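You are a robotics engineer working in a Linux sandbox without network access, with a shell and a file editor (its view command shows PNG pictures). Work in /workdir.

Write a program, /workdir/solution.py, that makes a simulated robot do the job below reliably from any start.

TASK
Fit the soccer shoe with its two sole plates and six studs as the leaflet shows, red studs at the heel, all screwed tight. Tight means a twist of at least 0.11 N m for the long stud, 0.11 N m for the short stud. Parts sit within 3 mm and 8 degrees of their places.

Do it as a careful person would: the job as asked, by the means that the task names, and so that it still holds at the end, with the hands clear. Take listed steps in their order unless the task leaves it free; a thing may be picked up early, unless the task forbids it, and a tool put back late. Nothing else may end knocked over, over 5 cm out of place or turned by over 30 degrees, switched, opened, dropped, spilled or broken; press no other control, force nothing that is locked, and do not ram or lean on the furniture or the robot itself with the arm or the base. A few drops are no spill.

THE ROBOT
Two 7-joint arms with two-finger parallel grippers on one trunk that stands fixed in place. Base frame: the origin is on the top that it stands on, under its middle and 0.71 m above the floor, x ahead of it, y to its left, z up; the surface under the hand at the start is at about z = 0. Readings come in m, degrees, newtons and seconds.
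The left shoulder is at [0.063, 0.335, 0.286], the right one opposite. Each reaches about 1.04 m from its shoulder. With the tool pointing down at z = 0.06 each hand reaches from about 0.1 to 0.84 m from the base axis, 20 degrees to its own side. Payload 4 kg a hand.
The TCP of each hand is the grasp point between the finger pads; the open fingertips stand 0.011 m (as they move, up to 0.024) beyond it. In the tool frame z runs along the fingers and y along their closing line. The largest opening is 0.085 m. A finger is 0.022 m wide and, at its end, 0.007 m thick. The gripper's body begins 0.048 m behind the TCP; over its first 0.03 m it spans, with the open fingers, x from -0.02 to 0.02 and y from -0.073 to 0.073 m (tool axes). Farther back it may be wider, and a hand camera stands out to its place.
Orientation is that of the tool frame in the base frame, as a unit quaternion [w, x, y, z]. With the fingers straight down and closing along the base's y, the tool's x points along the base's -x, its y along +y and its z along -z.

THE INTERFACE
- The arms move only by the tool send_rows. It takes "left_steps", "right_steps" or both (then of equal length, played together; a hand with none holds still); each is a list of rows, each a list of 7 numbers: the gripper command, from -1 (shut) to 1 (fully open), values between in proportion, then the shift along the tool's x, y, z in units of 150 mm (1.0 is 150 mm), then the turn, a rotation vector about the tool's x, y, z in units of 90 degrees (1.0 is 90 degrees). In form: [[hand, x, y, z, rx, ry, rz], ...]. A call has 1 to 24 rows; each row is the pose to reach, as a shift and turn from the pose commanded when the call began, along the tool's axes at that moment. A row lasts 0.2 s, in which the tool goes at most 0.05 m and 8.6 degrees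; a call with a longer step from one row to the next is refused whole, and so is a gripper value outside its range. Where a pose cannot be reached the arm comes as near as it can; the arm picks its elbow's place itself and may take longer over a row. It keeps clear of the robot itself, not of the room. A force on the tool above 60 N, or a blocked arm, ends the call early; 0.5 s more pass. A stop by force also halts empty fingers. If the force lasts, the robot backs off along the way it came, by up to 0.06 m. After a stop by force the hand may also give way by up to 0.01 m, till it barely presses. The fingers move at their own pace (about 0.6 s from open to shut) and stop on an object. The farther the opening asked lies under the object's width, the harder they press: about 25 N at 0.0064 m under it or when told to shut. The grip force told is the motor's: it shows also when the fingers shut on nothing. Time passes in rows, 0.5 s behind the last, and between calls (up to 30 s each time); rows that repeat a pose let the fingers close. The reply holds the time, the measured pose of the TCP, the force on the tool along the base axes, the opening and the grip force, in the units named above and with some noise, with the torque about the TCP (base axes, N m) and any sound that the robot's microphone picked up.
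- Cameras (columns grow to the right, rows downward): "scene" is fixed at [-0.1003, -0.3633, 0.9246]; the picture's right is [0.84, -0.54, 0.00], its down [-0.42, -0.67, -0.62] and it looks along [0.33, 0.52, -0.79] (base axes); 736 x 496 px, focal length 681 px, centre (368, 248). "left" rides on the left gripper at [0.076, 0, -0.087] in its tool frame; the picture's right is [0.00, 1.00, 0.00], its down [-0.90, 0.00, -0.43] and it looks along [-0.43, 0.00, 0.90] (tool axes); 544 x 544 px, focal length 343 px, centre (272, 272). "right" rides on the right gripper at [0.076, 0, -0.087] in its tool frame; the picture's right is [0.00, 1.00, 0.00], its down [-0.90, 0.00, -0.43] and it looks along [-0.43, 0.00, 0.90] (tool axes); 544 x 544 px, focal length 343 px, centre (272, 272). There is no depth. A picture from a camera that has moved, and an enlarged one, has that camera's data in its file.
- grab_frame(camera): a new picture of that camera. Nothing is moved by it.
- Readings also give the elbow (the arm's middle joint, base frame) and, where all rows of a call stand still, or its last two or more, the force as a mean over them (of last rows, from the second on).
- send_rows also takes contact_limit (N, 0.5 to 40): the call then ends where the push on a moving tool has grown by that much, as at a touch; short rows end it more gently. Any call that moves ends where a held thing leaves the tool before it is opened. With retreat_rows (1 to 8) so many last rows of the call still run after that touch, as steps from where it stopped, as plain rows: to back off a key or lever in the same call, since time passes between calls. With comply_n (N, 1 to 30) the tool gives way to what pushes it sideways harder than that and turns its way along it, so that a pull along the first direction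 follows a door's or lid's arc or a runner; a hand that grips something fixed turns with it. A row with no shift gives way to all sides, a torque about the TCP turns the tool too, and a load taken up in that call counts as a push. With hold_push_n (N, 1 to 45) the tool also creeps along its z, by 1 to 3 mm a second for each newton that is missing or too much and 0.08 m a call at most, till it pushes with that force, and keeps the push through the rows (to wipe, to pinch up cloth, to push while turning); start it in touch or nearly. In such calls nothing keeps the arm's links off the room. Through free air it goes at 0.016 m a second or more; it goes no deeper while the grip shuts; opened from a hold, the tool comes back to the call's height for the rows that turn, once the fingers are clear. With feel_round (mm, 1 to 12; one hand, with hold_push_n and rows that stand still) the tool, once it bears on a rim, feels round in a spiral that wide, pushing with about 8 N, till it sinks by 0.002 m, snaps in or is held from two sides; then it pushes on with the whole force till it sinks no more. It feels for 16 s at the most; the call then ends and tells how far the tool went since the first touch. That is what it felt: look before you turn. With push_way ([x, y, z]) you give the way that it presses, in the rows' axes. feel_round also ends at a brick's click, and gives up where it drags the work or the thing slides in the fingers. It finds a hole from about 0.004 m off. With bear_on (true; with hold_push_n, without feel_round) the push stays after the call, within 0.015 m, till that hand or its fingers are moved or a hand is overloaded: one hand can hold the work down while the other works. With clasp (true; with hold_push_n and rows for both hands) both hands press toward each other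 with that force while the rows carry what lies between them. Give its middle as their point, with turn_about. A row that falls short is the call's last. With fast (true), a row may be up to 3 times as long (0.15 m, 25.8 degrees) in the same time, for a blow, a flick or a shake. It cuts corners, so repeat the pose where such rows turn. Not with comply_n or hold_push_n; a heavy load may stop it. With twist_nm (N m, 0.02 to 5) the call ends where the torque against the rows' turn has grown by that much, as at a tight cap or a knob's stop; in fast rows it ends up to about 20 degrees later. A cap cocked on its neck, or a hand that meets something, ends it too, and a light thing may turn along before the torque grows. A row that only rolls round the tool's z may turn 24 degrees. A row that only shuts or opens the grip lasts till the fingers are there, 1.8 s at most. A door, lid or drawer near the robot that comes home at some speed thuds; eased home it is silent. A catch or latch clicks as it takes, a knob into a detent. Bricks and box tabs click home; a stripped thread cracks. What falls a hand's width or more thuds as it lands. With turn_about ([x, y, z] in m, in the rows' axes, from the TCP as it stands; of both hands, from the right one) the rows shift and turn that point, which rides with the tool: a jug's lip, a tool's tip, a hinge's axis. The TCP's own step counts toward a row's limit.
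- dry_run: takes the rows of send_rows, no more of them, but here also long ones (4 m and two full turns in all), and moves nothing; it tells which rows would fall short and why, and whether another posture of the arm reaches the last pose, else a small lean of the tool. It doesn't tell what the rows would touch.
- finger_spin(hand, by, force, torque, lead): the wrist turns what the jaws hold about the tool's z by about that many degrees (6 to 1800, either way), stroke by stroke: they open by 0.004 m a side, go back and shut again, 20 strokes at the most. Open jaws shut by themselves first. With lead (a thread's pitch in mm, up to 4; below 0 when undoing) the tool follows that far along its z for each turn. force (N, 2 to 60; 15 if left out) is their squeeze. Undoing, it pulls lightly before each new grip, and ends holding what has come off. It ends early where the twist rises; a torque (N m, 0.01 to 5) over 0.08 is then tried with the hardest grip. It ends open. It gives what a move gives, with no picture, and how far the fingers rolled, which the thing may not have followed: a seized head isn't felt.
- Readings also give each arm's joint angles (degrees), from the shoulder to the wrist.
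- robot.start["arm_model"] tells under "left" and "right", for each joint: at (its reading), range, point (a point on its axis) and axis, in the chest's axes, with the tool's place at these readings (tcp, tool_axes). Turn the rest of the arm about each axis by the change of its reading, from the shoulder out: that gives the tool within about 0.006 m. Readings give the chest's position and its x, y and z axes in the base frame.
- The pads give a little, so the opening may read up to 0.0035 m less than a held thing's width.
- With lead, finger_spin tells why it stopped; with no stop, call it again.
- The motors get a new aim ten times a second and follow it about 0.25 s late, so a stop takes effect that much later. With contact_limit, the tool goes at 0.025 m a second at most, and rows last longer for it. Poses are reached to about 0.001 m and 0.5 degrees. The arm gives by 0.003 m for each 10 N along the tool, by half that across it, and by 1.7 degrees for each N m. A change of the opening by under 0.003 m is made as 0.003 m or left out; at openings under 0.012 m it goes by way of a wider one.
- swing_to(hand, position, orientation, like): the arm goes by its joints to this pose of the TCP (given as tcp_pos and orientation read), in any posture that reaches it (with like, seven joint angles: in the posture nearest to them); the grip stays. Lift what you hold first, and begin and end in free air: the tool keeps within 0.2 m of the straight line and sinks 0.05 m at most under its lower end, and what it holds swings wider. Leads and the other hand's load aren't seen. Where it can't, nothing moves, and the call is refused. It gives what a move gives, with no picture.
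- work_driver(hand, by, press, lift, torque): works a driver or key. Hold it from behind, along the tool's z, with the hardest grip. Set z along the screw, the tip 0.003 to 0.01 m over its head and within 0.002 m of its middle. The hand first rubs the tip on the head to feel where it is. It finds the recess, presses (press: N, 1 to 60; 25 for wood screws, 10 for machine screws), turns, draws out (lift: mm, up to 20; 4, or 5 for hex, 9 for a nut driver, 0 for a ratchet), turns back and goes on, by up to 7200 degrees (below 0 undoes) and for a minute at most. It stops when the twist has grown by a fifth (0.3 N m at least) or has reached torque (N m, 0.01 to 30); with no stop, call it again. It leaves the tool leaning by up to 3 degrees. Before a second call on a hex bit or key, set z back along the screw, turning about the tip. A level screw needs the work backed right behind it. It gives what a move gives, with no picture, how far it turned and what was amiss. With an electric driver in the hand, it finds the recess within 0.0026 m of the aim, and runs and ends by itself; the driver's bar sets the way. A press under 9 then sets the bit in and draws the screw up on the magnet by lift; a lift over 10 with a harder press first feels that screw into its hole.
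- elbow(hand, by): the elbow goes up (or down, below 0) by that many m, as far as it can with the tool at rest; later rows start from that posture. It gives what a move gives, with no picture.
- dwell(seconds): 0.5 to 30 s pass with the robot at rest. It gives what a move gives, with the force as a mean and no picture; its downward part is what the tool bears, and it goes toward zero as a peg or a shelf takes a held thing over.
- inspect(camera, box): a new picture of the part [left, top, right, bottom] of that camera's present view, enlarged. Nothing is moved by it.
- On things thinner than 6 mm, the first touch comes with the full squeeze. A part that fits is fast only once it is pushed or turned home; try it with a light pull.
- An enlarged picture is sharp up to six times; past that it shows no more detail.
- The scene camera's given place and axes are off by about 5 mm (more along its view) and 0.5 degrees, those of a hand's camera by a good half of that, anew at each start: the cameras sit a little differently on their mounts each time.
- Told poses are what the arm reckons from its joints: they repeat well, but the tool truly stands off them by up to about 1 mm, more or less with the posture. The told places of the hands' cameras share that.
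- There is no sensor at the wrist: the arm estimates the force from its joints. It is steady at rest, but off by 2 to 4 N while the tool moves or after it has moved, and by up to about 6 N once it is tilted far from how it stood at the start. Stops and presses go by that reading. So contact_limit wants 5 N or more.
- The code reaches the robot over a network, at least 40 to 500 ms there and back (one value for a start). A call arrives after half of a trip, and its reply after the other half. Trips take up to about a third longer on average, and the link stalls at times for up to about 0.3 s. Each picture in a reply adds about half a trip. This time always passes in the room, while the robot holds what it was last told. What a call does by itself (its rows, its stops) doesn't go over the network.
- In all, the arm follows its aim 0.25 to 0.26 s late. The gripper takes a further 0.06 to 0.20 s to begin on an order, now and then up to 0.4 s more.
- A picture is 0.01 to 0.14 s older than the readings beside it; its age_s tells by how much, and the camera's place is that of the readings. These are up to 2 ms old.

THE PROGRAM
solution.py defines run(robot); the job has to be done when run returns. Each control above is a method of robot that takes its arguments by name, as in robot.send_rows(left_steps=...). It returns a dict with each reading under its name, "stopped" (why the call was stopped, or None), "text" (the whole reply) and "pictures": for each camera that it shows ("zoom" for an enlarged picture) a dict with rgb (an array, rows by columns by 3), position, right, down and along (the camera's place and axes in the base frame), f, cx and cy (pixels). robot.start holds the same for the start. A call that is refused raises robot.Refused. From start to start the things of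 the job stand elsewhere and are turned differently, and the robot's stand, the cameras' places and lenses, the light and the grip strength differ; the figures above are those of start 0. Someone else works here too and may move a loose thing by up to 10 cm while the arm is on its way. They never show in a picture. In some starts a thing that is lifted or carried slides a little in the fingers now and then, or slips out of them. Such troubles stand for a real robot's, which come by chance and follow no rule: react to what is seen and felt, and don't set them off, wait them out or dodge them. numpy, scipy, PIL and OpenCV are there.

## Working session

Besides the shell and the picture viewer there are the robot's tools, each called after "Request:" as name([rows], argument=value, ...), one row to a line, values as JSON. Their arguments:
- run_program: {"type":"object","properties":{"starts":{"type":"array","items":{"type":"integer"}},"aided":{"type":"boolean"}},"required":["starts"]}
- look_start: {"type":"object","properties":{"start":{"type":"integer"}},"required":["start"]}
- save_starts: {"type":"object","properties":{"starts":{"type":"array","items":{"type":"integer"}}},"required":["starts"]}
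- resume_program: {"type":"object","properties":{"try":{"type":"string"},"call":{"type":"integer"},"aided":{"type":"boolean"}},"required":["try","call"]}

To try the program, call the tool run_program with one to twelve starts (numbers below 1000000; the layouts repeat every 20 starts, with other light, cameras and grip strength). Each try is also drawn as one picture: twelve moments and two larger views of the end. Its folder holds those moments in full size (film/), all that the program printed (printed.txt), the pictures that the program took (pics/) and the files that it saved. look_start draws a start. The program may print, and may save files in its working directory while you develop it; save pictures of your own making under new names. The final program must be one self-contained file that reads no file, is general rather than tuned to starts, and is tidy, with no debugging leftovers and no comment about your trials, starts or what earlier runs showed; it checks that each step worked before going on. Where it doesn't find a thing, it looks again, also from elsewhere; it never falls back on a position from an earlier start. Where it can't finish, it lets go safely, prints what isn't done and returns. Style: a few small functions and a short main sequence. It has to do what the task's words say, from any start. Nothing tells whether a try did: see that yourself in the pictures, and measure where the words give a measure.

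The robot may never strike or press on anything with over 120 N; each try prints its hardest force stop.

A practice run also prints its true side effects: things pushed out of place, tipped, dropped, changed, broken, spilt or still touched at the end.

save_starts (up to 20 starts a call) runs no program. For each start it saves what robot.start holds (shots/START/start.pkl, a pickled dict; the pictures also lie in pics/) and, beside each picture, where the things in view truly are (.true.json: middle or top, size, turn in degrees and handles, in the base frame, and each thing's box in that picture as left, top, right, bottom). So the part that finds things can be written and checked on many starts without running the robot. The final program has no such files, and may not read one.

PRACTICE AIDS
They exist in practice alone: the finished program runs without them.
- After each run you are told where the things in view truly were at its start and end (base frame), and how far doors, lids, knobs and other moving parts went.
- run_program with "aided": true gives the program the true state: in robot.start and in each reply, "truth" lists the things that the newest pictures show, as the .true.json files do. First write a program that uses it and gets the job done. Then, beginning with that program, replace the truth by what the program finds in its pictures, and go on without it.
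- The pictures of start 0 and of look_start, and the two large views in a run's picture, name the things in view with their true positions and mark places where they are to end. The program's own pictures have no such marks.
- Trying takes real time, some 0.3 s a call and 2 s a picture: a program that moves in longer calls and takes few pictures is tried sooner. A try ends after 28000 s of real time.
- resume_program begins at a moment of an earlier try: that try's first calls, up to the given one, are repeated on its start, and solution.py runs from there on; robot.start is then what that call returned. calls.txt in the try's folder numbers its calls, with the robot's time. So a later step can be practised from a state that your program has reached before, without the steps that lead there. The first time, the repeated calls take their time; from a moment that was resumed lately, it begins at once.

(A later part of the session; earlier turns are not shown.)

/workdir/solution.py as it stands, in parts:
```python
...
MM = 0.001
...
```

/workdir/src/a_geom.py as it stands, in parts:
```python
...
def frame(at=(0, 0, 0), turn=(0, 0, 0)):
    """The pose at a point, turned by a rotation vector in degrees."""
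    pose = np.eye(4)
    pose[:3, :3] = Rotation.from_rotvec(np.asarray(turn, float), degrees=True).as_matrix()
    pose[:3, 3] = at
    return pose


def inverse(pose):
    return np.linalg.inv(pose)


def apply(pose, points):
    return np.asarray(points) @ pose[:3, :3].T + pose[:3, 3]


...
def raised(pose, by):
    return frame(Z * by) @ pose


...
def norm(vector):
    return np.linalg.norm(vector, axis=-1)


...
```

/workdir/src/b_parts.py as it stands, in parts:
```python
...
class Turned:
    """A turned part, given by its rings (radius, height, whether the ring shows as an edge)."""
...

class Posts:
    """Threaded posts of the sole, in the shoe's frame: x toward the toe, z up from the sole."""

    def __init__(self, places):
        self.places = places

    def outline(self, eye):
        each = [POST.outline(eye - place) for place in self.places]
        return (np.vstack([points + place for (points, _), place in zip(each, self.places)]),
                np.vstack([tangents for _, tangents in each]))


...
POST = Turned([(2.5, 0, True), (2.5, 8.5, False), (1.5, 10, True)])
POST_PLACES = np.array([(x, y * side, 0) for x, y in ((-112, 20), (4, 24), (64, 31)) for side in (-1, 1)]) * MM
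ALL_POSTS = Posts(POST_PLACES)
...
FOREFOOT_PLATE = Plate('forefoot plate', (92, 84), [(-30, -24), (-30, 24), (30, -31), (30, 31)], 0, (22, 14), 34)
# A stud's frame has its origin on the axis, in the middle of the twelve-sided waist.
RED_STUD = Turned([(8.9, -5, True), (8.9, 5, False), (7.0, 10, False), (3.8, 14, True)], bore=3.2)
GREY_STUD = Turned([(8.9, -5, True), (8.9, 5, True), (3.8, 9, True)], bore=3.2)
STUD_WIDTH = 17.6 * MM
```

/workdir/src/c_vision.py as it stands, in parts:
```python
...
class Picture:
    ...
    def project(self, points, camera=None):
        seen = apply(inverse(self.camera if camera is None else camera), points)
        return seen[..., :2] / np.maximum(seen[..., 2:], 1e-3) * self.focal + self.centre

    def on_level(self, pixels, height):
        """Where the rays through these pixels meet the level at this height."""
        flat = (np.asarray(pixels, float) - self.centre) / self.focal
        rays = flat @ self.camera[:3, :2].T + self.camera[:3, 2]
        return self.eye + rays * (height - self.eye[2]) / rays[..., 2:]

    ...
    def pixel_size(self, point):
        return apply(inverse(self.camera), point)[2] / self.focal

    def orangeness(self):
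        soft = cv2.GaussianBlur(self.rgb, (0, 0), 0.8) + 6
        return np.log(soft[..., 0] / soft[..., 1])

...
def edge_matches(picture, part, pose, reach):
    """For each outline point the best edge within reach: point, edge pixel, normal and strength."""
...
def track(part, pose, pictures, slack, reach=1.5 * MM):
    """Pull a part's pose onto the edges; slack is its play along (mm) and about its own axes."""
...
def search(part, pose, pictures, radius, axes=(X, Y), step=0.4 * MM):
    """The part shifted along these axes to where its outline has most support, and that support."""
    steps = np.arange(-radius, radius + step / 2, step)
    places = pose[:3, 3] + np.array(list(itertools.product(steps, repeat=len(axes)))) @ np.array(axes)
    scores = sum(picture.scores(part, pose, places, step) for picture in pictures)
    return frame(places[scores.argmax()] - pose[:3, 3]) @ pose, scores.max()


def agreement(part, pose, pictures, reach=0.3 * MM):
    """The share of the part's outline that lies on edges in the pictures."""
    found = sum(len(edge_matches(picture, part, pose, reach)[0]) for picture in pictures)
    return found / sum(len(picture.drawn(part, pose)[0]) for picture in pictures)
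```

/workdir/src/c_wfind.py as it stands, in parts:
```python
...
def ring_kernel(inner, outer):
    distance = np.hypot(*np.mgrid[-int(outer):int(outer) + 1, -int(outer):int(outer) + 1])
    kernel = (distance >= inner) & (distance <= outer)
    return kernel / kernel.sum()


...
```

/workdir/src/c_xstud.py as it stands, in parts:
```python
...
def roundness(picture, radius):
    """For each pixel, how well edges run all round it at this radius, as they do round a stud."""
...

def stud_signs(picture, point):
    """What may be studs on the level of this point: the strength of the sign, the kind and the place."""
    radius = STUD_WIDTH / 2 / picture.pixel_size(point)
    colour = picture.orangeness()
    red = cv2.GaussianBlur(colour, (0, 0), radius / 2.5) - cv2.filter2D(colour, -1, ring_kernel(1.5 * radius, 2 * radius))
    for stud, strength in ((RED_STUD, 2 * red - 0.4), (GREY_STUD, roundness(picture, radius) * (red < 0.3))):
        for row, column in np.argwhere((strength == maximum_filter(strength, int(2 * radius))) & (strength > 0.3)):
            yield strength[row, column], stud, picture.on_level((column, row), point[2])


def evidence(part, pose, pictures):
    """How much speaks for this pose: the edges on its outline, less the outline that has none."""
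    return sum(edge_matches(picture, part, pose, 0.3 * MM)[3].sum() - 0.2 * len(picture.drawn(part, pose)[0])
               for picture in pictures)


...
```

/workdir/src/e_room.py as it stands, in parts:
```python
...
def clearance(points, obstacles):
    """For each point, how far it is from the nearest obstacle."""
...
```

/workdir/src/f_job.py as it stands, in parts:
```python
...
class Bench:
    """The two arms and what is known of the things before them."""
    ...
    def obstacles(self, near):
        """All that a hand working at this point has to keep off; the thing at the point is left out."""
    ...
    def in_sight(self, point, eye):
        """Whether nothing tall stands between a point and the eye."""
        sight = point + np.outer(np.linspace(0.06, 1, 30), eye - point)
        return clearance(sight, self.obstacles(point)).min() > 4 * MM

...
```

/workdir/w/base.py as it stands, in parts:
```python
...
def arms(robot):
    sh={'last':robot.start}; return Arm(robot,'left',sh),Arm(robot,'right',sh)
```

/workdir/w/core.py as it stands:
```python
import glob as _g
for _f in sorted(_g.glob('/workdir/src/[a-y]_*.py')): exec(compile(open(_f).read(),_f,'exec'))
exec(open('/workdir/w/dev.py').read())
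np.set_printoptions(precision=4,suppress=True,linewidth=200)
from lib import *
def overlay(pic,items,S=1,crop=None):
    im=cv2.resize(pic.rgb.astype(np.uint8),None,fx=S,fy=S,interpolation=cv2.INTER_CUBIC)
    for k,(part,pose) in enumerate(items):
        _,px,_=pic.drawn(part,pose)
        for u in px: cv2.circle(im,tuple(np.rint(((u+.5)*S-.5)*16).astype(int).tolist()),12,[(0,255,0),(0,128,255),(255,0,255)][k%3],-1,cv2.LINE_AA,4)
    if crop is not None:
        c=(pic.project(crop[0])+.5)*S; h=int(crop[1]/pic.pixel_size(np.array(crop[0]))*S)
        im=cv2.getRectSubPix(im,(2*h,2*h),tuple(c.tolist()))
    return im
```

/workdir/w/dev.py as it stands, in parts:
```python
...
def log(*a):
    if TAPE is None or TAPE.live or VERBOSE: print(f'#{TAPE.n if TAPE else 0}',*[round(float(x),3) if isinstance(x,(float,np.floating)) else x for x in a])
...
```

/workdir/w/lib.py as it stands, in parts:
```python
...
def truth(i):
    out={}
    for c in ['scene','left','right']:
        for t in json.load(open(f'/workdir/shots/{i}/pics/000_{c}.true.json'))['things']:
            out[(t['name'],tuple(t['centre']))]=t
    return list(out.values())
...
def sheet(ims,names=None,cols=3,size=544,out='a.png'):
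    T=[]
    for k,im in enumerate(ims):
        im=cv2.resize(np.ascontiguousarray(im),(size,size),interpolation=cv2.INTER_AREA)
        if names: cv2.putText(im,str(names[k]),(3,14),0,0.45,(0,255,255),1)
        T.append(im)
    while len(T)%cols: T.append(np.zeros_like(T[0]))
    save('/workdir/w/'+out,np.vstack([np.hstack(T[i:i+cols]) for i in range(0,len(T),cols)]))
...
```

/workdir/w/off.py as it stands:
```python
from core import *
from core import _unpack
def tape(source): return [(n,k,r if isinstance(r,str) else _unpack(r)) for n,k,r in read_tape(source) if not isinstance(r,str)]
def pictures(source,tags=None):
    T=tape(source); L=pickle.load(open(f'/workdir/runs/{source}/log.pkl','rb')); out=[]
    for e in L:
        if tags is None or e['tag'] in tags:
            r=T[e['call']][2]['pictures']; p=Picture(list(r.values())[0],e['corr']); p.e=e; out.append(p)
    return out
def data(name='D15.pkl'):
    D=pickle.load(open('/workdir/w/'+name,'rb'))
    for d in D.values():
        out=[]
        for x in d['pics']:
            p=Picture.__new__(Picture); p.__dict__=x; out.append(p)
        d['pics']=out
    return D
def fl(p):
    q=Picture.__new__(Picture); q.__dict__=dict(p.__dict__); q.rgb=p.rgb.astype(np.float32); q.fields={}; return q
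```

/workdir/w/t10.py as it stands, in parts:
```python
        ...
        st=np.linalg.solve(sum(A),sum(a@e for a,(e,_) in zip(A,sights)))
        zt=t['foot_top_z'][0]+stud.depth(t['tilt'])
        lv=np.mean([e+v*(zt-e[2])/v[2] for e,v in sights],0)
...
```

```bash
cd /workdir/w && cat > t11.py <<'EOF'
from off import *
import time,sys
D=data(); I=[];N=[]
class B: pass
for s,d in D.items():
    P=[fl(p) for p in d['pics'] if p.e['tag']=='tile'][:8]; shoe=P[0].e['shoe']; S=np.array([t['centre'] for t in d['studs']])
    b=Bench.__new__(Bench); b.shoe=shoe; b.loose=[]; b.arms=[]
    for y in (.335,-.335):
        a=B(); a.shoulder=np.array([.063,y,.286]); b.arms.append(a)
    pl=np.array([t['centre'] for t in truth(s) if 'plate' in t['name']]).reshape(-1,3)
    t0=time.time()
    C=[(st,k,at,p) for p in P for st,k,at in stud_signs(p,p.e['at']) if np.abs(at-p.e['at']).max()<0.105 and b.in_sight(at,p.eye) and clearance(at,b.obstacles(at))>0.004 and (len(pl)==0 or norm(pl[:,:2]-at[:2]).min()>0.06)]
    t1=time.time()-t0
    tr=[max([(round(st,2),round(norm(at[:2]-c[:2])*1000)) for st,k,at,p in C if norm(at[:2]-c[:2])<0.008 and (k is RED_STUD)==(t['name'][0]=='l')]+[(0,)]) for c,t in zip(S,d['studs'])]
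    fa=sorted([c for c in C if not any(norm(cc[:2]-c[2][:2])<0.008 and (c[1] is RED_STUD)==(t['name'][0]=='l') for cc,t in zip(S,d['studs']))],key=lambda c:-c[0])
    print(s,'%.1f'%t1,[(t['name'][0],t['tilt'],*map(float,x)) for t,x in zip(d['studs'],tr)],[('R' if c[1] is RED_STUD else 'g')+'%.2f'%c[0] for c in fa])
    for c in fa[:3]: I.append(overlay(c[3],[],2,(c[2],0.03))); N.append((s,'R' if c[1] is RED_STUD else 'g',round(float(c[0]),2)))
sheet(I,N,9,170)
EOF
python t11.py
```

```text
1 1.5 [('l', 90, 1.7000000476837158, 2.0), ('l', 0, 1.7999999523162842, 3.0), ('s', 0, 1.42, 1.0), ('s', 27, 1.6, 1.0), ('s', 0, 1.33, 1.0), ('s', 0, 1.45, 0.0)] ['g0.64', 'g0.42', 'g0.40', 'g0.40', 'g0.38', 'g0.37', 'g0.37', 'g0.36', 'g0.35', 'g0.34', 'g0.32', 'g0.32', 'g0.30']
10 1.4 [('l', 90, 1.5099999904632568, 4.0), ('l', 0, 1.7200000286102295, 2.0), ('s', 0, 1.91, 2.0), ('s', 0, 1.28, 2.0), ('s', 0, 1.6, 1.0), ('s', 0, 2.16, 0.0)] ['g0.63', 'g0.49', 'g0.38', 'g0.36', 'g0.32', 'g0.30']
11 1.4 [('l', 0, 1.6399999856948853, 1.0), ('l', 0, 1.8899999856948853, 1.0), ('s', 0, 1.35, 2.0), ('s', 0, 1.32, 2.0), ('s', 26, 1.7, 1.0), ('s', 0, 1.63, 2.0)] ['g0.64', 'g0.44', 'g0.44', 'g0.41', 'g0.37', 'g0.36', 'g0.31', 'g0.31', 'g0.31', 'g0.30']
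12 1.4 [('l', 0, 1.7599999904632568, 2.0), ('l', 90, 1.7599999904632568, 1.0), ('s', 0, 1.46, 0.0), ('s', 0, 2.18, 1.0), ('s', 0, 1.37, 1.0), ('s', 0, 1.64, 1.0)] ['g0.65', 'g0.63', 'g0.54', 'g0.53', 'g0.46', 'g0.46', 'g0.43', 'g0.42', 'g0.42', 'g0.41', 'g0.37', 'g0.37', 'g0.36', 'g0.36', 'g0.35', 'g0.34', 'g0.34', 'g0.33', 'g0.31', 'g0.31', 'g0.31', 'g0.30', 'g0.30', 'g0.30', 'g0.30']
13 1.4 [('l', 0, 1.809999942779541, 0.0), ('l', 90, 1.7200000286102295, 2.0), ('s', 0, 1.44, 2.0), ('s', 0, 0.87, 4.0), ('s', 0, 1.93, 0.0), ('s', 0, 1.05, 1.0)] ['g0.77', 'g0.64', 'g0.61', 'g0.50', 'g0.47', 'g0.47', 'g0.46', 'g0.45', 'g0.42', 'g0.41', 'g0.41', 'g0.40', 'g0.38', 'g0.36', 'g0.36', 'g0.34', 'g0.34', 'g0.33', 'g0.33', 'g0.32', 'g0.32', 'g0.31', 'g0.31', 'g0.30']
15 1.4 [('l', 26, 1.9600000381469727, 1.0), ('l', 0, 1.7599999904632568, 1.0), ('s', 0, 1.7, 3.0), ('s', 0, 1.13, 3.0), ('s', 0, 1.78, 1.0), ('s', 0, 1.87, 1.0)] ['g0.66', 'g0.63', 'g0.60', 'g0.51', 'g0.43', 'g0.41', 'g0.40', 'g0.39', 'g0.36', 'g0.36', 'g0.35', 'g0.35', 'g0.35', 'g0.35', 'g0.34', 'g0.34', 'g0.34', 'g0.34', 'g0.32', 'g0.31']
17 1.4 [('l', 23, 1.9500000476837158, 2.0), ('l', 0, 1.75, 2.0), ('s', 0, 1.42, 0.0), ('s', 0, 1.28, 1.0), ('s', 0, 1.85, 2.0), ('s', 0, 1.9, 3.0)] ['g0.67', 'g0.55', 'g0.54', 'g0.46', 'g0.46', 'g0.45', 'g0.45', 'g0.43', 'g0.42', 'g0.42', 'g0.42', 'g0.41', 'g0.39', 'g0.37', 'g0.36', 'g0.34', 'g0.33', 'g0.33', 'g0.32', 'g0.32', 'g0.32', 'g0.31', 'g0.31', 'g0.30']
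2 1.4 [('l', 0, 1.5, 3.0), ('l', 90, 1.659999966621399, 2.0), ('s', 0, 1.05, 2.0), ('s', 0, 0.96, 5.0), ('s', 0, 1.28, 1.0), ('s', 0, 1.96, 2.0)] ['g0.70', 'g0.66', 'g0.64', 'g0.62', 'g0.61', 'g0.58', 'g0.55', 'g0.55', 'g0.54', 'g0.53', 'g0.52', 'g0.50', 'g0.49', 'g0.48', 'g0.47', 'g0.47', 'g0.45', 'g0.45', 'g0.44', 'g0.44', 'g0.43', 'g0.43', 'g0.42', 'g0.42', 'g0.42', 'g0.42', 'g0.37', 'g0.37', 'g0.36', 'g0.35', 'g0.35', 'g0.35', 'g0.34', 'g0.34', 'g0.34', 'g0.33', 'g0.32', 'g0.32', 'g0.32', 'g0.32', 'g0.32', 'g0.32', 'g0.31', 'g0.30', 'g0.30', 'g0.30']
5 1.4 [('l', 0, 1.6399999856948853, 1.0), ('l', 0, 1.809999942779541, 3.0), ('s', 0, 1.11, 3.0), ('s', 180, 2.26, 1.0), ('s', 0, 1.07, 1.0), ('s', 0, 2.09, 1.0)] ['g0.79', 'g0.72', 'g0.69', 'g0.63', 'g0.60', 'g0.58', 'g0.57', 'g0.57', 'g0.57', 'g0.56', 'g0.54', 'g0.54', 'g0.53', 'g0.50', 'g0.48', 'g0.48', 'g0.47', 'g0.43', 'g0.41', 'g0.40', 'g0.39', 'g0.39', 'g0.38', 'g0.38', 'g0.37', 'g0.36', 'g0.36', 'g0.36', 'g0.35', 'g0.34', 'g0.34', 'g0.33', 'g0.33', 'g0.33', 'g0.33', 'g0.32', 'g0.32', 'g0.32', 'g0.31', 'g0.31', 'g0.31']
6 1.4 [('l', 0, 1.690000057220459, 1.0), ('l', 0, 1.9700000286102295, 2.0), ('s', 0, 1.16, 3.0), ('s', 0, 1.19, 3.0), ('s', 0, 1.94, 2.0), ('s', 0, 1.17, 2.0)] ['g0.59', 'g0.58', 'g0.32', 'g0.32', 'g0.31']
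7 1.4 [('l', 0, 1.2100000381469727, 5.0), ('s', 0, 1.7, 1.0), ('s', 0, 1.26, 3.0), ('s', 0, 2.21, 1.0), ('s', 0, 2.1, 1.0), ('l', 0, 1.5700000524520874, 3.0)] ['g0.64', 'g0.57', 'g0.56', 'g0.38', 'g0.36', 'g0.36', 'g0.33', 'g0.32', 'g0.31', 'g0.30', 'g0.30']
8 1.4 [('l', 0, 1.7100000381469727, 3.0), ('l', 112, 1.6799999475479126, 4.0), ('s', 0, 1.21, 4.0), ('s', 0, 1.36, 2.0), ('s', 0, 1.79, 2.0), ('s', 0, 0.78, 4.0)] ['g0.69', 'g0.68', 'g0.61', 'g0.57', 'g0.53', 'g0.52', 'g0.51', 'g0.50', 'g0.49', 'g0.42', 'g0.41', 'g0.41', 'g0.41', 'g0.41', 'g0.41', 'g0.39', 'g0.38', 'g0.36', 'g0.36', 'g0.36', 'g0.36', 'g0.33', 'g0.33', 'g0.31', 'g0.30', 'g0.30']
```

View /workdir/w/a.png

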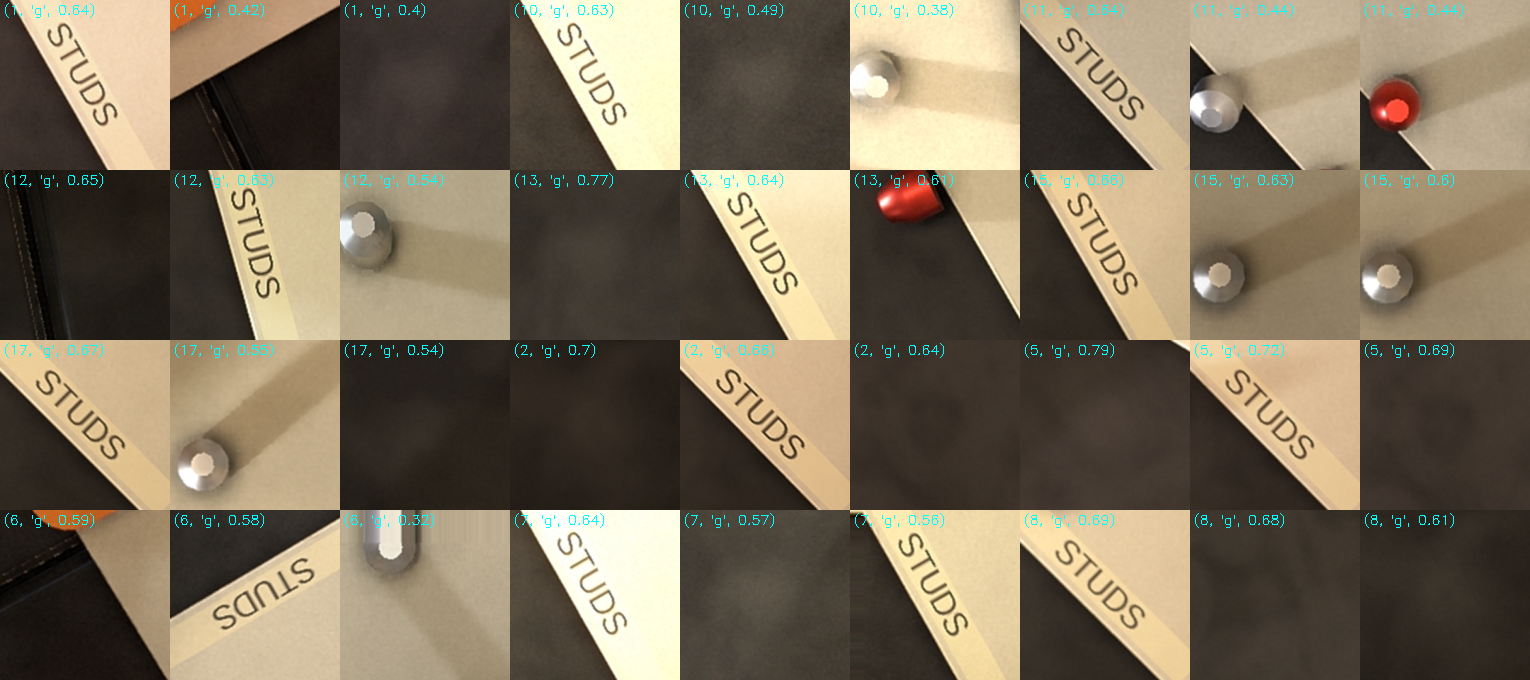

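```bash
cd /workdir && python - <<'EOF'
p='/workdir/src/c_xstud.py'; s=open(p).read()
a=s.index('def stud_signs'); b=s.index('def evidence')
s=s[:a]+'''def stud_signs(picture, point):
    """What may be studs on the level of this point: the strength of the sign, the kind and the place."""
    radius = STUD_WIDTH / 2 / picture.pixel_size(point)
    colour, grey = picture.orangeness(), np.log(picture.rgb.mean(2) + 12)
    disc, ring = ring_kernel(0, 0.7 * radius), ring_kernel(1.5 * radius, 2 * radius)
    red = cv2.filter2D(colour, -1, disc) - cv2.filter2D(colour, -1, ring)
    shine = np.sqrt(np.abs(cv2.filter2D(grey ** 2, -1, disc) - cv2.filter2D(grey, -1, disc) ** 2))
    metal = roundness(picture, radius) * np.minimum(shine / 0.12, 1) * (red < 0.3)
    for stud, strength in ((RED_STUD, 2 * red - 0.4), (GREY_STUD, metal)):
        for row, column in np.argwhere((strength == maximum_filter(strength, int(3 * radius))) & (strength > 0.25)):
            yield strength[row, column], stud, picture.on_level((column, row), point[2])


'''+s[b:]
open(p,'w').write(s)
EOF
cd w && sed -i 's/round(st,2)/round(float(st),2)/' t11.py && python t11.py
```

```text
1 1.7 [('l', 90, 1.83, 2.0), ('l', 0, 1.92, 3.0), ('s', 0, 1.42, 1.0), ('s', 27, 1.6, 1.0), ('s', 0, 1.33, 1.0), ('s', 0, 1.45, 0.0)] ['g0.64']
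10 1.7 [('l', 90, 1.59, 4.0), ('l', 0, 1.8, 2.0), ('s', 0, 1.91, 2.0), ('s', 0, 1.28, 2.0), ('s', 0, 1.6, 1.0), ('s', 0, 2.16, 0.0)] ['g0.63']
11 1.7 [('l', 0, 1.79, 1.0), ('l', 0, 1.97, 1.0), ('s', 0, 1.35, 2.0), ('s', 0, 1.32, 2.0), ('s', 26, 1.7, 1.0), ('s', 0, 1.63, 2.0)] ['g0.64']
12 1.6 [('l', 0, 1.91, 2.0), ('l', 90, 1.84, 2.0), ('s', 0, 1.46, 0.0), ('s', 0, 2.18, 1.0), ('s', 0, 1.37, 1.0), ('s', 0, 1.64, 1.0)] ['g0.63']
13 1.7 [('l', 0, 2.0, 1.0), ('l', 90, 1.82, 2.0), ('s', 0, 1.44, 2.0), ('s', 0, 0.87, 4.0), ('s', 0, 1.93, 0.0), ('s', 0, 1.05, 1.0)] ['g0.64']
15 1.6 [('l', 26, 2.06, 1.0), ('l', 0, 1.96, 2.0), ('s', 0, 1.7, 3.0), ('s', 0, 1.13, 3.0), ('s', 0, 1.78, 1.0), ('s', 0, 1.87, 1.0)] ['g0.66', 'g0.40']
17 1.6 [('l', 23, 2.06, 3.0), ('l', 0, 1.89, 2.0), ('s', 0, 1.42, 0.0), ('s', 0, 1.28, 1.0), ('s', 0, 1.85, 2.0), ('s', 0, 1.9, 3.0)] ['g0.67']
2 1.7 [('l', 0, 1.64, 2.0), ('l', 90, 1.79, 2.0), ('s', 0, 1.05, 2.0), ('s', 0, 0.96, 5.0), ('s', 0, 1.28, 1.0), ('s', 0, 1.96, 2.0)] ['g0.66']
5 1.7 [('l', 0, 1.79, 2.0), ('l', 0, 1.94, 3.0), ('s', 0, 1.11, 3.0), ('s', 180, 2.26, 1.0), ('s', 0, 1.07, 1.0), ('s', 0, 2.09, 1.0)] ['g0.72', 'g0.47']
6 1.6 [('l', 0, 1.83, 1.0), ('l', 0, 2.11, 2.0), ('s', 0, 1.16, 3.0), ('s', 0, 1.19, 3.0), ('s', 0, 1.94, 2.0), ('s', 0, 1.17, 2.0)] ['g0.58', 'g0.31']
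7 1.7 [('l', 0, 1.3, 4.0), ('s', 0, 1.7, 1.0), ('s', 0, 1.26, 3.0), ('s', 0, 2.21, 1.0), ('s', 0, 2.1, 1.0), ('l', 0, 1.69, 4.0)] ['g0.64', 'g0.56']
8 1.7 [('l', 0, 1.85, 3.0), ('l', 112, 1.73, 4.0), ('s', 0, 1.21, 4.0), ('s', 0, 1.36, 2.0), ('s', 0, 1.79, 2.0), ('s', 0, 0.78, 4.0)] ['g0.69']
```

```bash
cd /workdir/w && cat > t12.py <<'EOF'
from off import *
P=pictures('014_start0'); T=tape('014_start0')
print([(p.e['tag'],p.rgb.shape,round(p.pixel_size(p.e['pose'][:3,3])*1000,3)) for p in P])
S=[p for p in P if p.e['tag'] in('inhand','hover','on','done','pre')]
sheet([p.rgb.astype(np.uint8) for p in S],[p.e['tag'] for p in S],4,380)
print(T[-1][2]['text'])
EOF
python t12.py; cat ../runs/010_start*/printed.txt | grep -E "shoe|held|rest|seated|cal"
```

```text
[('pre', (544, 544, 3), np.float64(0.062)), ('inhand', (544, 544, 3), np.float64(0.062)), ('hover', (544, 544, 3), np.float64(0.082)), ('hover', (544, 544, 3), np.float64(0.074)), ('on', (544, 544, 3), np.float64(0.076)), ('spun', (544, 544, 3), np.float64(0.078)), ('spun', (544, 544, 3), np.float64(0.079)), ('spun', (544, 544, 3), np.float64(0.079)), ('done', (544, 544, 3), np.float64(0.061)), ('pre', (544, 544, 3), np.float64(0.063)), ('inhand', (544, 544, 3), np.float64(0.062)), ('hover', (544, 544, 3), np.float64(0.081)), ('hover', (544, 544, 3), np.float64(0.076)), ('on', (544, 544, 3), np.float64(0.076)), ('spun', (544, 544, 3), np.float64(0.077)), ('spun', (544, 544, 3), np.float64(0.077)), ('spun', (544, 544, 3), np.float64(0.078)), ('done', (544, 544, 3), np.float64(0.06))]
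5.08 times; it has an f, cx and cy of its own
#15 cal left [-1.6039  1.4929  6.7301] [0.076  0.1341 0.0138] [0.3419 0.0999 0.156 ] -89.85 [ 76.4008  -0.4636 -87.1281] [0.0807 0.2558 0.1953]
#28 cal right [-2.8596  3.4322  5.6087] [-0.0903 -0.0886 -0.0044] [0.342  0.1001 0.1558] -89.978 [ 76.4568   0.1158 -86.6066] [0.195  0.1419 0.1778]
#45 held [-0.6206  0.9645 -0.0045] [-0.8196 -2.1969  0.104 ] 0.821
#45 shoe [ 0.4648 -0.1046  0.3575] 0.391
#47 held [ 0.0532 -0.2734 -0.5267] [ 0.4385 -0.2315 -0.0491] 0.821
#49 held [ 0.0497 -0.2425  0.6695] [ 0.7022 -3.4228 -0.264 ] 0.815
#51 rest [-0.1552 -0.0414  5.3738]
#54 seated [ 0.1362 -0.1229  3.8709] [-0.5337  0.3909  0.0639] 0.952
#68 held [ 0.4734 -0.0426 -0.0016] [-1.1579  0.2218  0.0822] 0.649
#68 shoe [ 0.3906 -0.5224  0.1931] 0.341
#70 held [ 0.1236 -0.4345 -0.0062] [ 1.6423  0.6185 -0.2353] 0.659
#72 held [-0.054   0.0008 -0.0588] [-0.1007 -0.0063  0.0173] 0.688
#74 rest [-0.0489 -0.5361  2.0258]
#77 seated [0.0102 0.1944 1.9097] [1.2277 1.3191 0.2465] 0.745
#15 cal left [0.7764 1.1327 1.4111] [0.0377 0.0433 0.1029] [0.342  0.05   0.1563] -90.394 [ 76.4401  -0.464  -87.0652] [0.2513 0.1341 0.0967]
#28 cal right [-0.5141  0.4315 -1.948 ] [ 0.0129 -0.1184 -0.043 ] [0.342  0.0498 0.1565] -90.209 [ 76.4136  -0.0521 -86.7354] [0.2154 0.142  0.0462]
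#43 held [-1.8875  0.3622  0.7016] [-1.0111 -1.5932  0.8267] 0.69
#43 shoe [-1.7022 -1.5387 -0.0198] 0.094
#45 held [ 0.5569 -0.4265 -0.5618] [ 0.9739 -0.2199 -0.1634] 0.726
#47 held [ 0.2323 -0.118  -0.2263] [ 0.4186 -0.8758  0.221 ] 0.714
#49 rest [-0.1561 -0.0383  2.8302]
#52 seated [-0.6655 -0.0008  4.088 ] [-0.0829  0.098  -0.3731] 0.982
#68 held [-0.1291  0.9003  1.5853] [-1.2966 -0.347   0.0748] 0.692
#68 shoe [ 0.5781 -0.1314 -0.0782] 0.518
#70 held [ 0.2802 -0.3748 -0.9739] [-0.1103  0.7435 -0.1699] 0.707
#72 held [-0.0678  0.0259  0.0097] [ 0.0545 -0.1409 -0.0551] 0.697
#74 rest [0.7624 0.4792 1.8592]
#77 seated [-1.0833  0.665   2.9219] [-0.295  -0.2801  0.0355] 0.774
```

View /workdir/w/a.png

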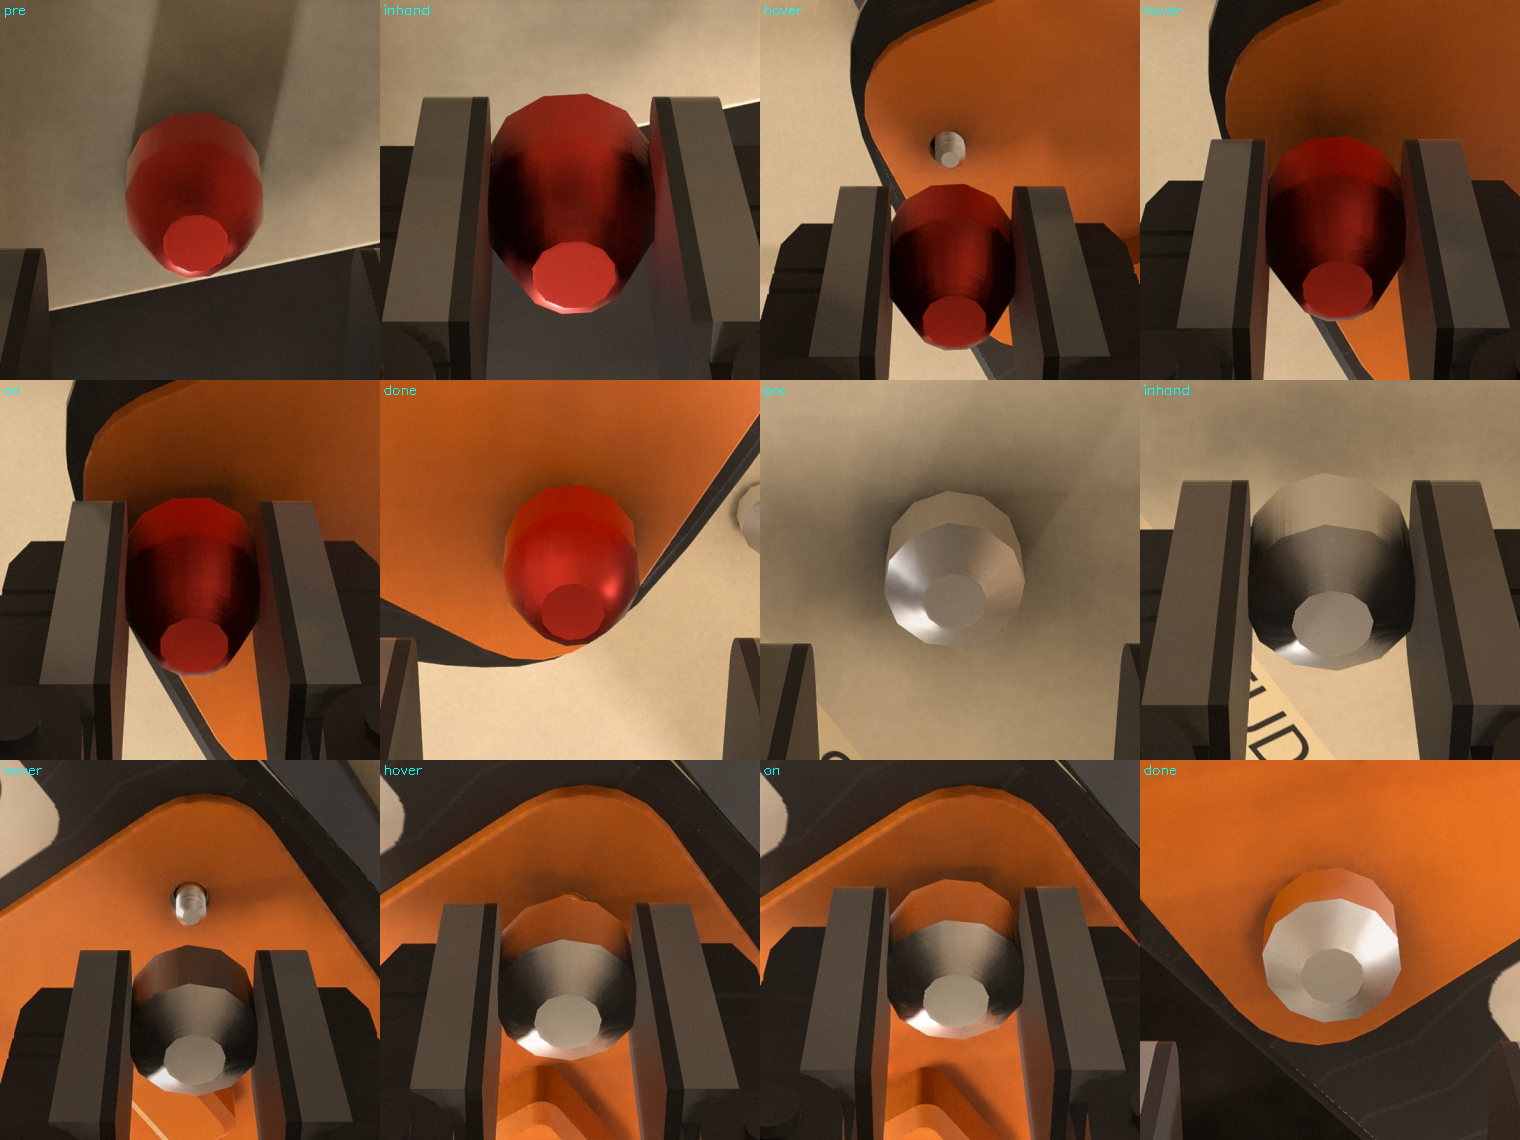

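```bash
cd /workdir/w && cat > t13.py <<'EOF'
from off import *
P=pictures('014_start0'); T=tape('014_start0')
shoe=frame((0.342,0.1001,0.1558),Z*-89.978)
TIP=Turned([(2.5,4,True),(2.5,8.5,False),(1.5,10,True)])
I=[];N=[]
stud,k=RED_STUD,0
for i,p in enumerate(P):
    if i==9: stud,k=GREY_STUD,3
    tag=p.e['tag']; post=shoe@frame(POST_PLACES[k])
    if tag in('inhand','hover','on'):
        tool=p.e['pose']; g=tool@p.e['held']
        g=frame(g[:3,3])@tool@frame(-tool[:3,:3].T@tool[:3,3])@frame(turn=Y*180); g[:3,3]=(tool@p.e['held'])[:3,3]
        out=[]
        for off in (0,3):
          g2=g@frame(Z*off*MM)
          s=search(stud,g2,[p],5*MM,(tool[:3,0],tool[:3,2]))[0]
          s=track(stud,s,[p],(2,0.3,2,1,10,0.01),1.5*MM); s=track(stud,s,[p],(2,0.3,2,1,10,0.01),0.8*MM)
          h=inverse(tool)@s
          out+=[(h[:3,3]/MM).round(2),np.degrees(h[:2,2]).round(1),round(agreement(stud,s,[p]),2)]
        print(tag,(p.e['held'][:3,3]/MM).round(2),*out)
        items=[(stud,s)]
        if tag=='hover' and tool[2,3]>0.21:
            q=track(TIP,search(TIP,post,[p],3*MM,step=0.2*MM)[0],[p],(1,1,0.01,0.01,0.01,0.01),0.6*MM)
            print('   post',((q-post)[:3,3]/MM).round(2),agreement(TIP,q,[p]), 'tool',((tool-post)[:3,3]/MM).round(2)); items.append((TIP,q))
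        I.append(overlay(p,items,1)); N.append(tag)
    if tag=='done':
        g=raised(post,0.009); s=search(stud,g,[p],8*MM,(Z,))[0]; s=track(stud,s,[p],(.5,.5,2,2,2,0.01)); print('done',((s-g)[:3,3]/MM).round(2),agreement(stud,s,[p]))
sheet(I,N,4,380)
EOF
python t13.py
```

```text
inhand [-0.26  0.   20.95] [-1.92 -0.49 22.87] [-0.5 -0.2] 0.95 [-1.84 -0.5  22.72] [-0.5 -0.2] 0.95
hover [-0.26  0.   20.95] [-1.84 -0.14 22.99] [-0.6 -0. ] 0.95 [-1.76 -0.15 22.86] [-0.5 -0.1] 0.96
   post [-0.13 -0.03  0.  ] 0.9239130434782609 tool [-0.16  0.41 59.2 ]
hover [-0.26  0.   20.95] [-2.01 -0.26 23.76] [-0.9 -0.2] 0.91 [-1.94 -0.27 23.64] [-0.9 -0.3] 0.93
on [-0.26  0.   20.95] [-1.23 -0.08 22.68] [-0.8 -0.4] 0.9 [-1.15 -0.1  22.53] [-0.7 -0.4] 0.89
done [-0.06  0.42 -0.29] 0.975
inhand [-0.11  0.   20.96] [-1.15 -0.61 22.53] [0.2 0.1] 0.94 [-1.13 -0.61 22.5 ] [0.2 0.2] 0.94
hover [-0.11  0.   20.96] [-1.2  -0.15 22.14] [0.4 0.2] 1.0 [-1.2  -0.15 22.14] [0.4 0.2] 1.0
   post [-0.07  0.23  0.  ] 0.8586956521739131 tool [ 0.1   0.19 60.9 ]
hover [-0.11  0.   20.96] [-0.6   0.11 21.43] [0.1 0.8] 0.98 [-0.66  0.12 21.5 ] [0.1 0.6] 0.99
on [-0.11  0.   20.96] [-0.51 -0.28 22.08] [ 0.2 -0.2] 0.98 [-0.5  -0.28 22.06] [ 0.2 -0.2] 0.98
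done [ 0.47  0.31 -0.23] 0.9705882352941176
```

View /workdir/w/a.png

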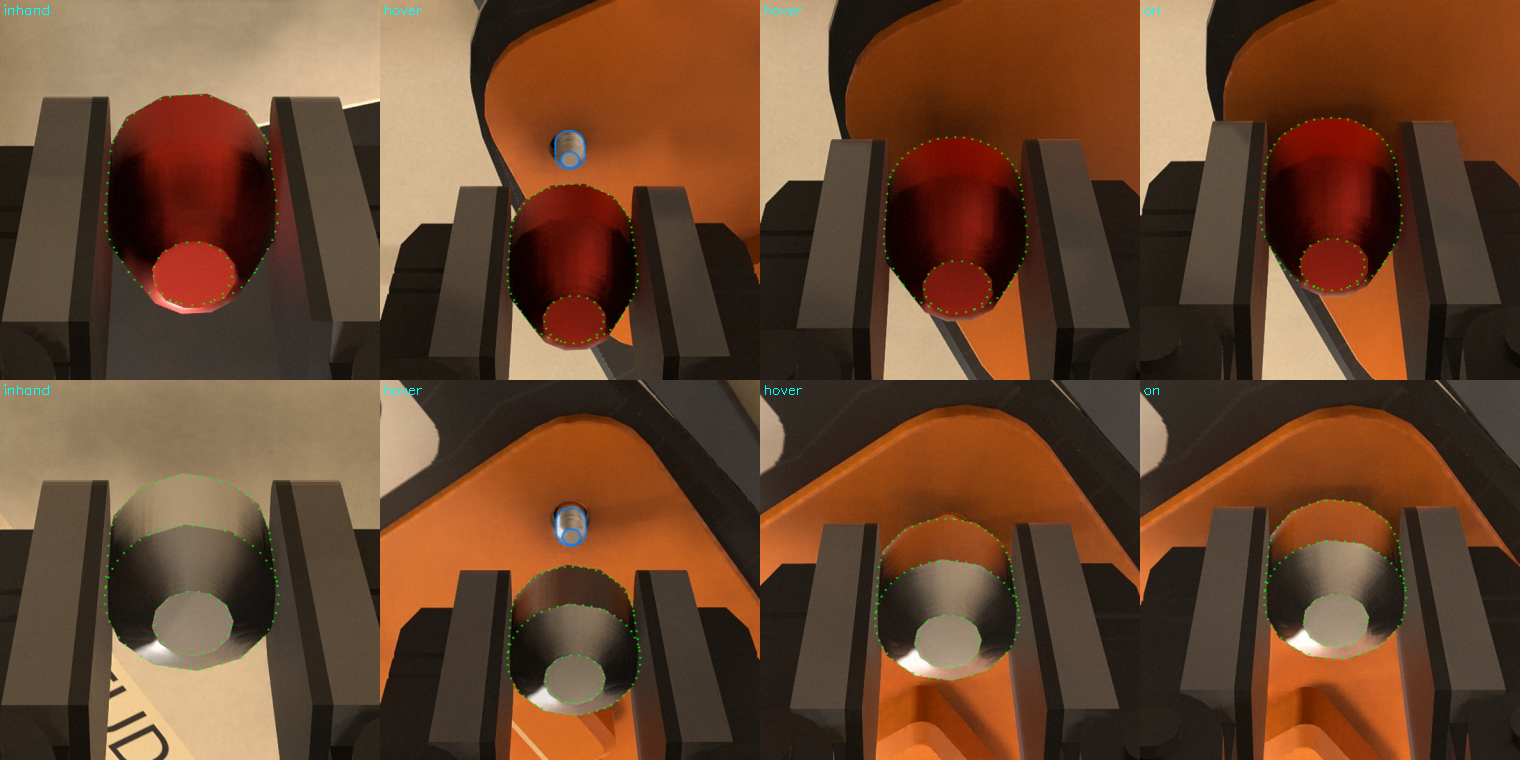

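```bash
cd /workdir/w && cat > t14.py <<'EOF'
from off import *
P=pictures('014_start0'); D=data()
sets={'l':[], 's':[]}
for i,p in enumerate(P):
    kind='l' if i<9 else 's'; tag=p.e['tag']
    if tag in('inhand','hover'): sets[kind].append((p,frame((p.e['pose']@p.e['held'])[:3,3]),3))
    if tag=='pre': sets[kind].append((p,p.e['T'],3))
    if tag=='done': sets[kind].append((p,frame(apply(frame((0.342,0.1001,0.1558),Z*-89.978),POST_PLACES[0 if kind=='l' else 3])+Z*.009),3))
for s,d in D.items():
    for p in d['pics']:
        if p.e['tag']=='stud' and p.e['t']['tilt']<2:
            t=p.e['t']; sets[t['name'][0]].append((fl(p),frame((*t['centre'][:2],t['foot_top_z'][0]+.005)),1))
for kind,stud in (('l',RED_STUD),('s',GREY_STUD)):
    S=sets[kind][:45]
    rings=np.column_stack([stud.radii,stud.heights])/MM; sharp=stud.sharp
    for it in range(2):
        part=Turned([(r,h,s) for (r,h),s in zip(rings,sharp)],3.2)
        poses=[track(part,search(part,q,[p],3*MM)[0],[p],(2,2,.01,.01,.01,.01),0.8*MM) for p,q,w in S]
        M=[edge_matches(p,part,q,0.6*MM) for (p,_,w),q in zip(S,poses)]
        n=len(rings)
        def res(v):
            out=[v[:2*n]*0.3]
            for j,((p,_,w),q,(pts,px,nr,st)) in enumerate(zip(S,poses,M)):
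                h=pts[:,2]/MM; dr=np.interp(h,rings[:,1],v[:n]); dh=np.interp(h,rings[:,1],np.r_[0,v[n+1:2*n]])
                rad=pts*[1,1,0]; rad/=norm(rad)[:,None]
                new=pts+(rad*dr[:,None]+np.outer(dh,Z)+[*v[2*n+2*j:2*n+2*j+2],0])*MM
                out.append(((p.project(apply(q,new))-px)*nr).sum(1)*p.pixel_size(q[:3,3])/MM*st*w**.5)
            return np.concatenate(out)
        v=least_squares(res,np.zeros(2*n+2*len(S)),loss='soft_l1',f_scale=0.1,max_nfev=6).x
        rings=rings+np.column_stack([v[:n],np.r_[0,v[n+1:2*n]]]); print(kind,len(S),rings.round(2).tolist())
EOF
python t14.py
```

```text
l 33 [[8.78, -5.0], [8.74, 4.95], [6.15, 11.41], [3.93, 14.08]]
l 33 [[8.76, -5.0], [8.74, 4.82], [6.06, 11.67], [3.93, 14.13]]
s 45 [[8.83, -5.0], [8.84, 4.98], [3.93, 9.01]]
s 45 [[8.82, -5.0], [8.83, 5.0], [3.93, 9.04]]
```

```bash
cd /workdir && python - <<'EOF'
p='/workdir/src/b_parts.py'; s=open(p).read()
a=s.index('RED_STUD = '); 
s=s[:a]+'''RED_STUD = Stud('red stud', [(8.8, -5, True), (8.8, 5, False), (6.1, 11.6, False), (3.9, 14, True)])
GREY_STUD = Stud('grey stud', [(8.8, -5, True), (8.8, 5, True), (3.9, 9, True)])
STUD_WIDTH = 17.6 * MM
'''
s=s.replace('''class Posts:''','''class Stud(Turned):
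    """A stud with a threaded bore; its origin lies on the axis, in the middle of the twelve-sided waist."""

    def __init__(self, name, rings):
        super().__init__(rings, bore=3.2)
        self.name = name


class Posts:''')
s=s.replace("# A stud's frame has its origin on the axis, in the middle of the twelve-sided waist.\n",'')
s=s.replace("POST_PLACES =","POST_END = Turned([(2.5, 4, True), (2.5, 8.5, False), (1.5, 10, True)])\nPOST_PLACES =",1)
open(p,'w').write(s)
EOF
cd w; python t13.py; grep -n "shoe" ../runs/015_start1/*.txt | head -5; ls ../runs/015_start1; cat ../runs/014_start0/calls.txt | tail -5
```

```text
inhand [-0.26  0.   20.95] [-1.22 -0.5  21.85] [-0.6  0.1] 0.98 [-1.2  -0.5  21.81] [-0.5  0.1] 0.98
hover [-0.26  0.   20.95] [-0.93 -0.18 21.58] [-0.6  0. ] 0.99 [-0.91 -0.19 21.55] [-0.6  0. ] 0.99
   post [-0.13 -0.03  0.  ] 0.9239130434782609 tool [-0.16  0.41 59.2 ]
hover [-0.26  0.   20.95] [-0.99 -0.31 22.12] [-0.7 -0. ] 0.99 [-0.97 -0.31 22.09] [-0.6 -0. ] 0.99
on [-0.26  0.   20.95] [-0.75 -0.01 22.01] [-0.8  0.1] 0.99 [-0.73 -0.02 21.98] [-0.8  0.1] 0.99
done [0.07 0.17 0.18] 1.0
inhand [-0.11  0.   20.96] [-0.42 -0.63 21.48] [-0.   0.2] 0.96 [-0.41 -0.63 21.47] [-0.   0.2] 0.96
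hover [-0.11  0.   20.96] [-0.62 -0.16 21.31] [0.4 0.2] 0.99 [-0.61 -0.16 21.29] [0.4 0.2] 0.99
   post [-0.07  0.23  0.  ] 0.8586956521739131 tool [ 0.1   0.19 60.9 ]
hover [-0.11  0.   20.96] [-0.    0.09 20.57] [0.1 0.5] 0.99 [-0.02  0.09 20.59] [0.1 0.5] 0.99
on [-0.11  0.   20.96] [ 0.14 -0.3  21.14] [ 0.2 -0.1] 0.98 [ 0.14 -0.3  21.13] [ 0.2 -0.1] 0.98
done [ 0.19 -0.07  0.7 ] 0.9611650485436893
calls.txt
film
film.png
log.pkl
pics
printed.txt
solution.py
tape.pkl
129 526.6 s inspect
130 584.2 s finger_spin
131 584.5 s inspect
132 586.4 s send_rows
133 586.7 s inspect
```

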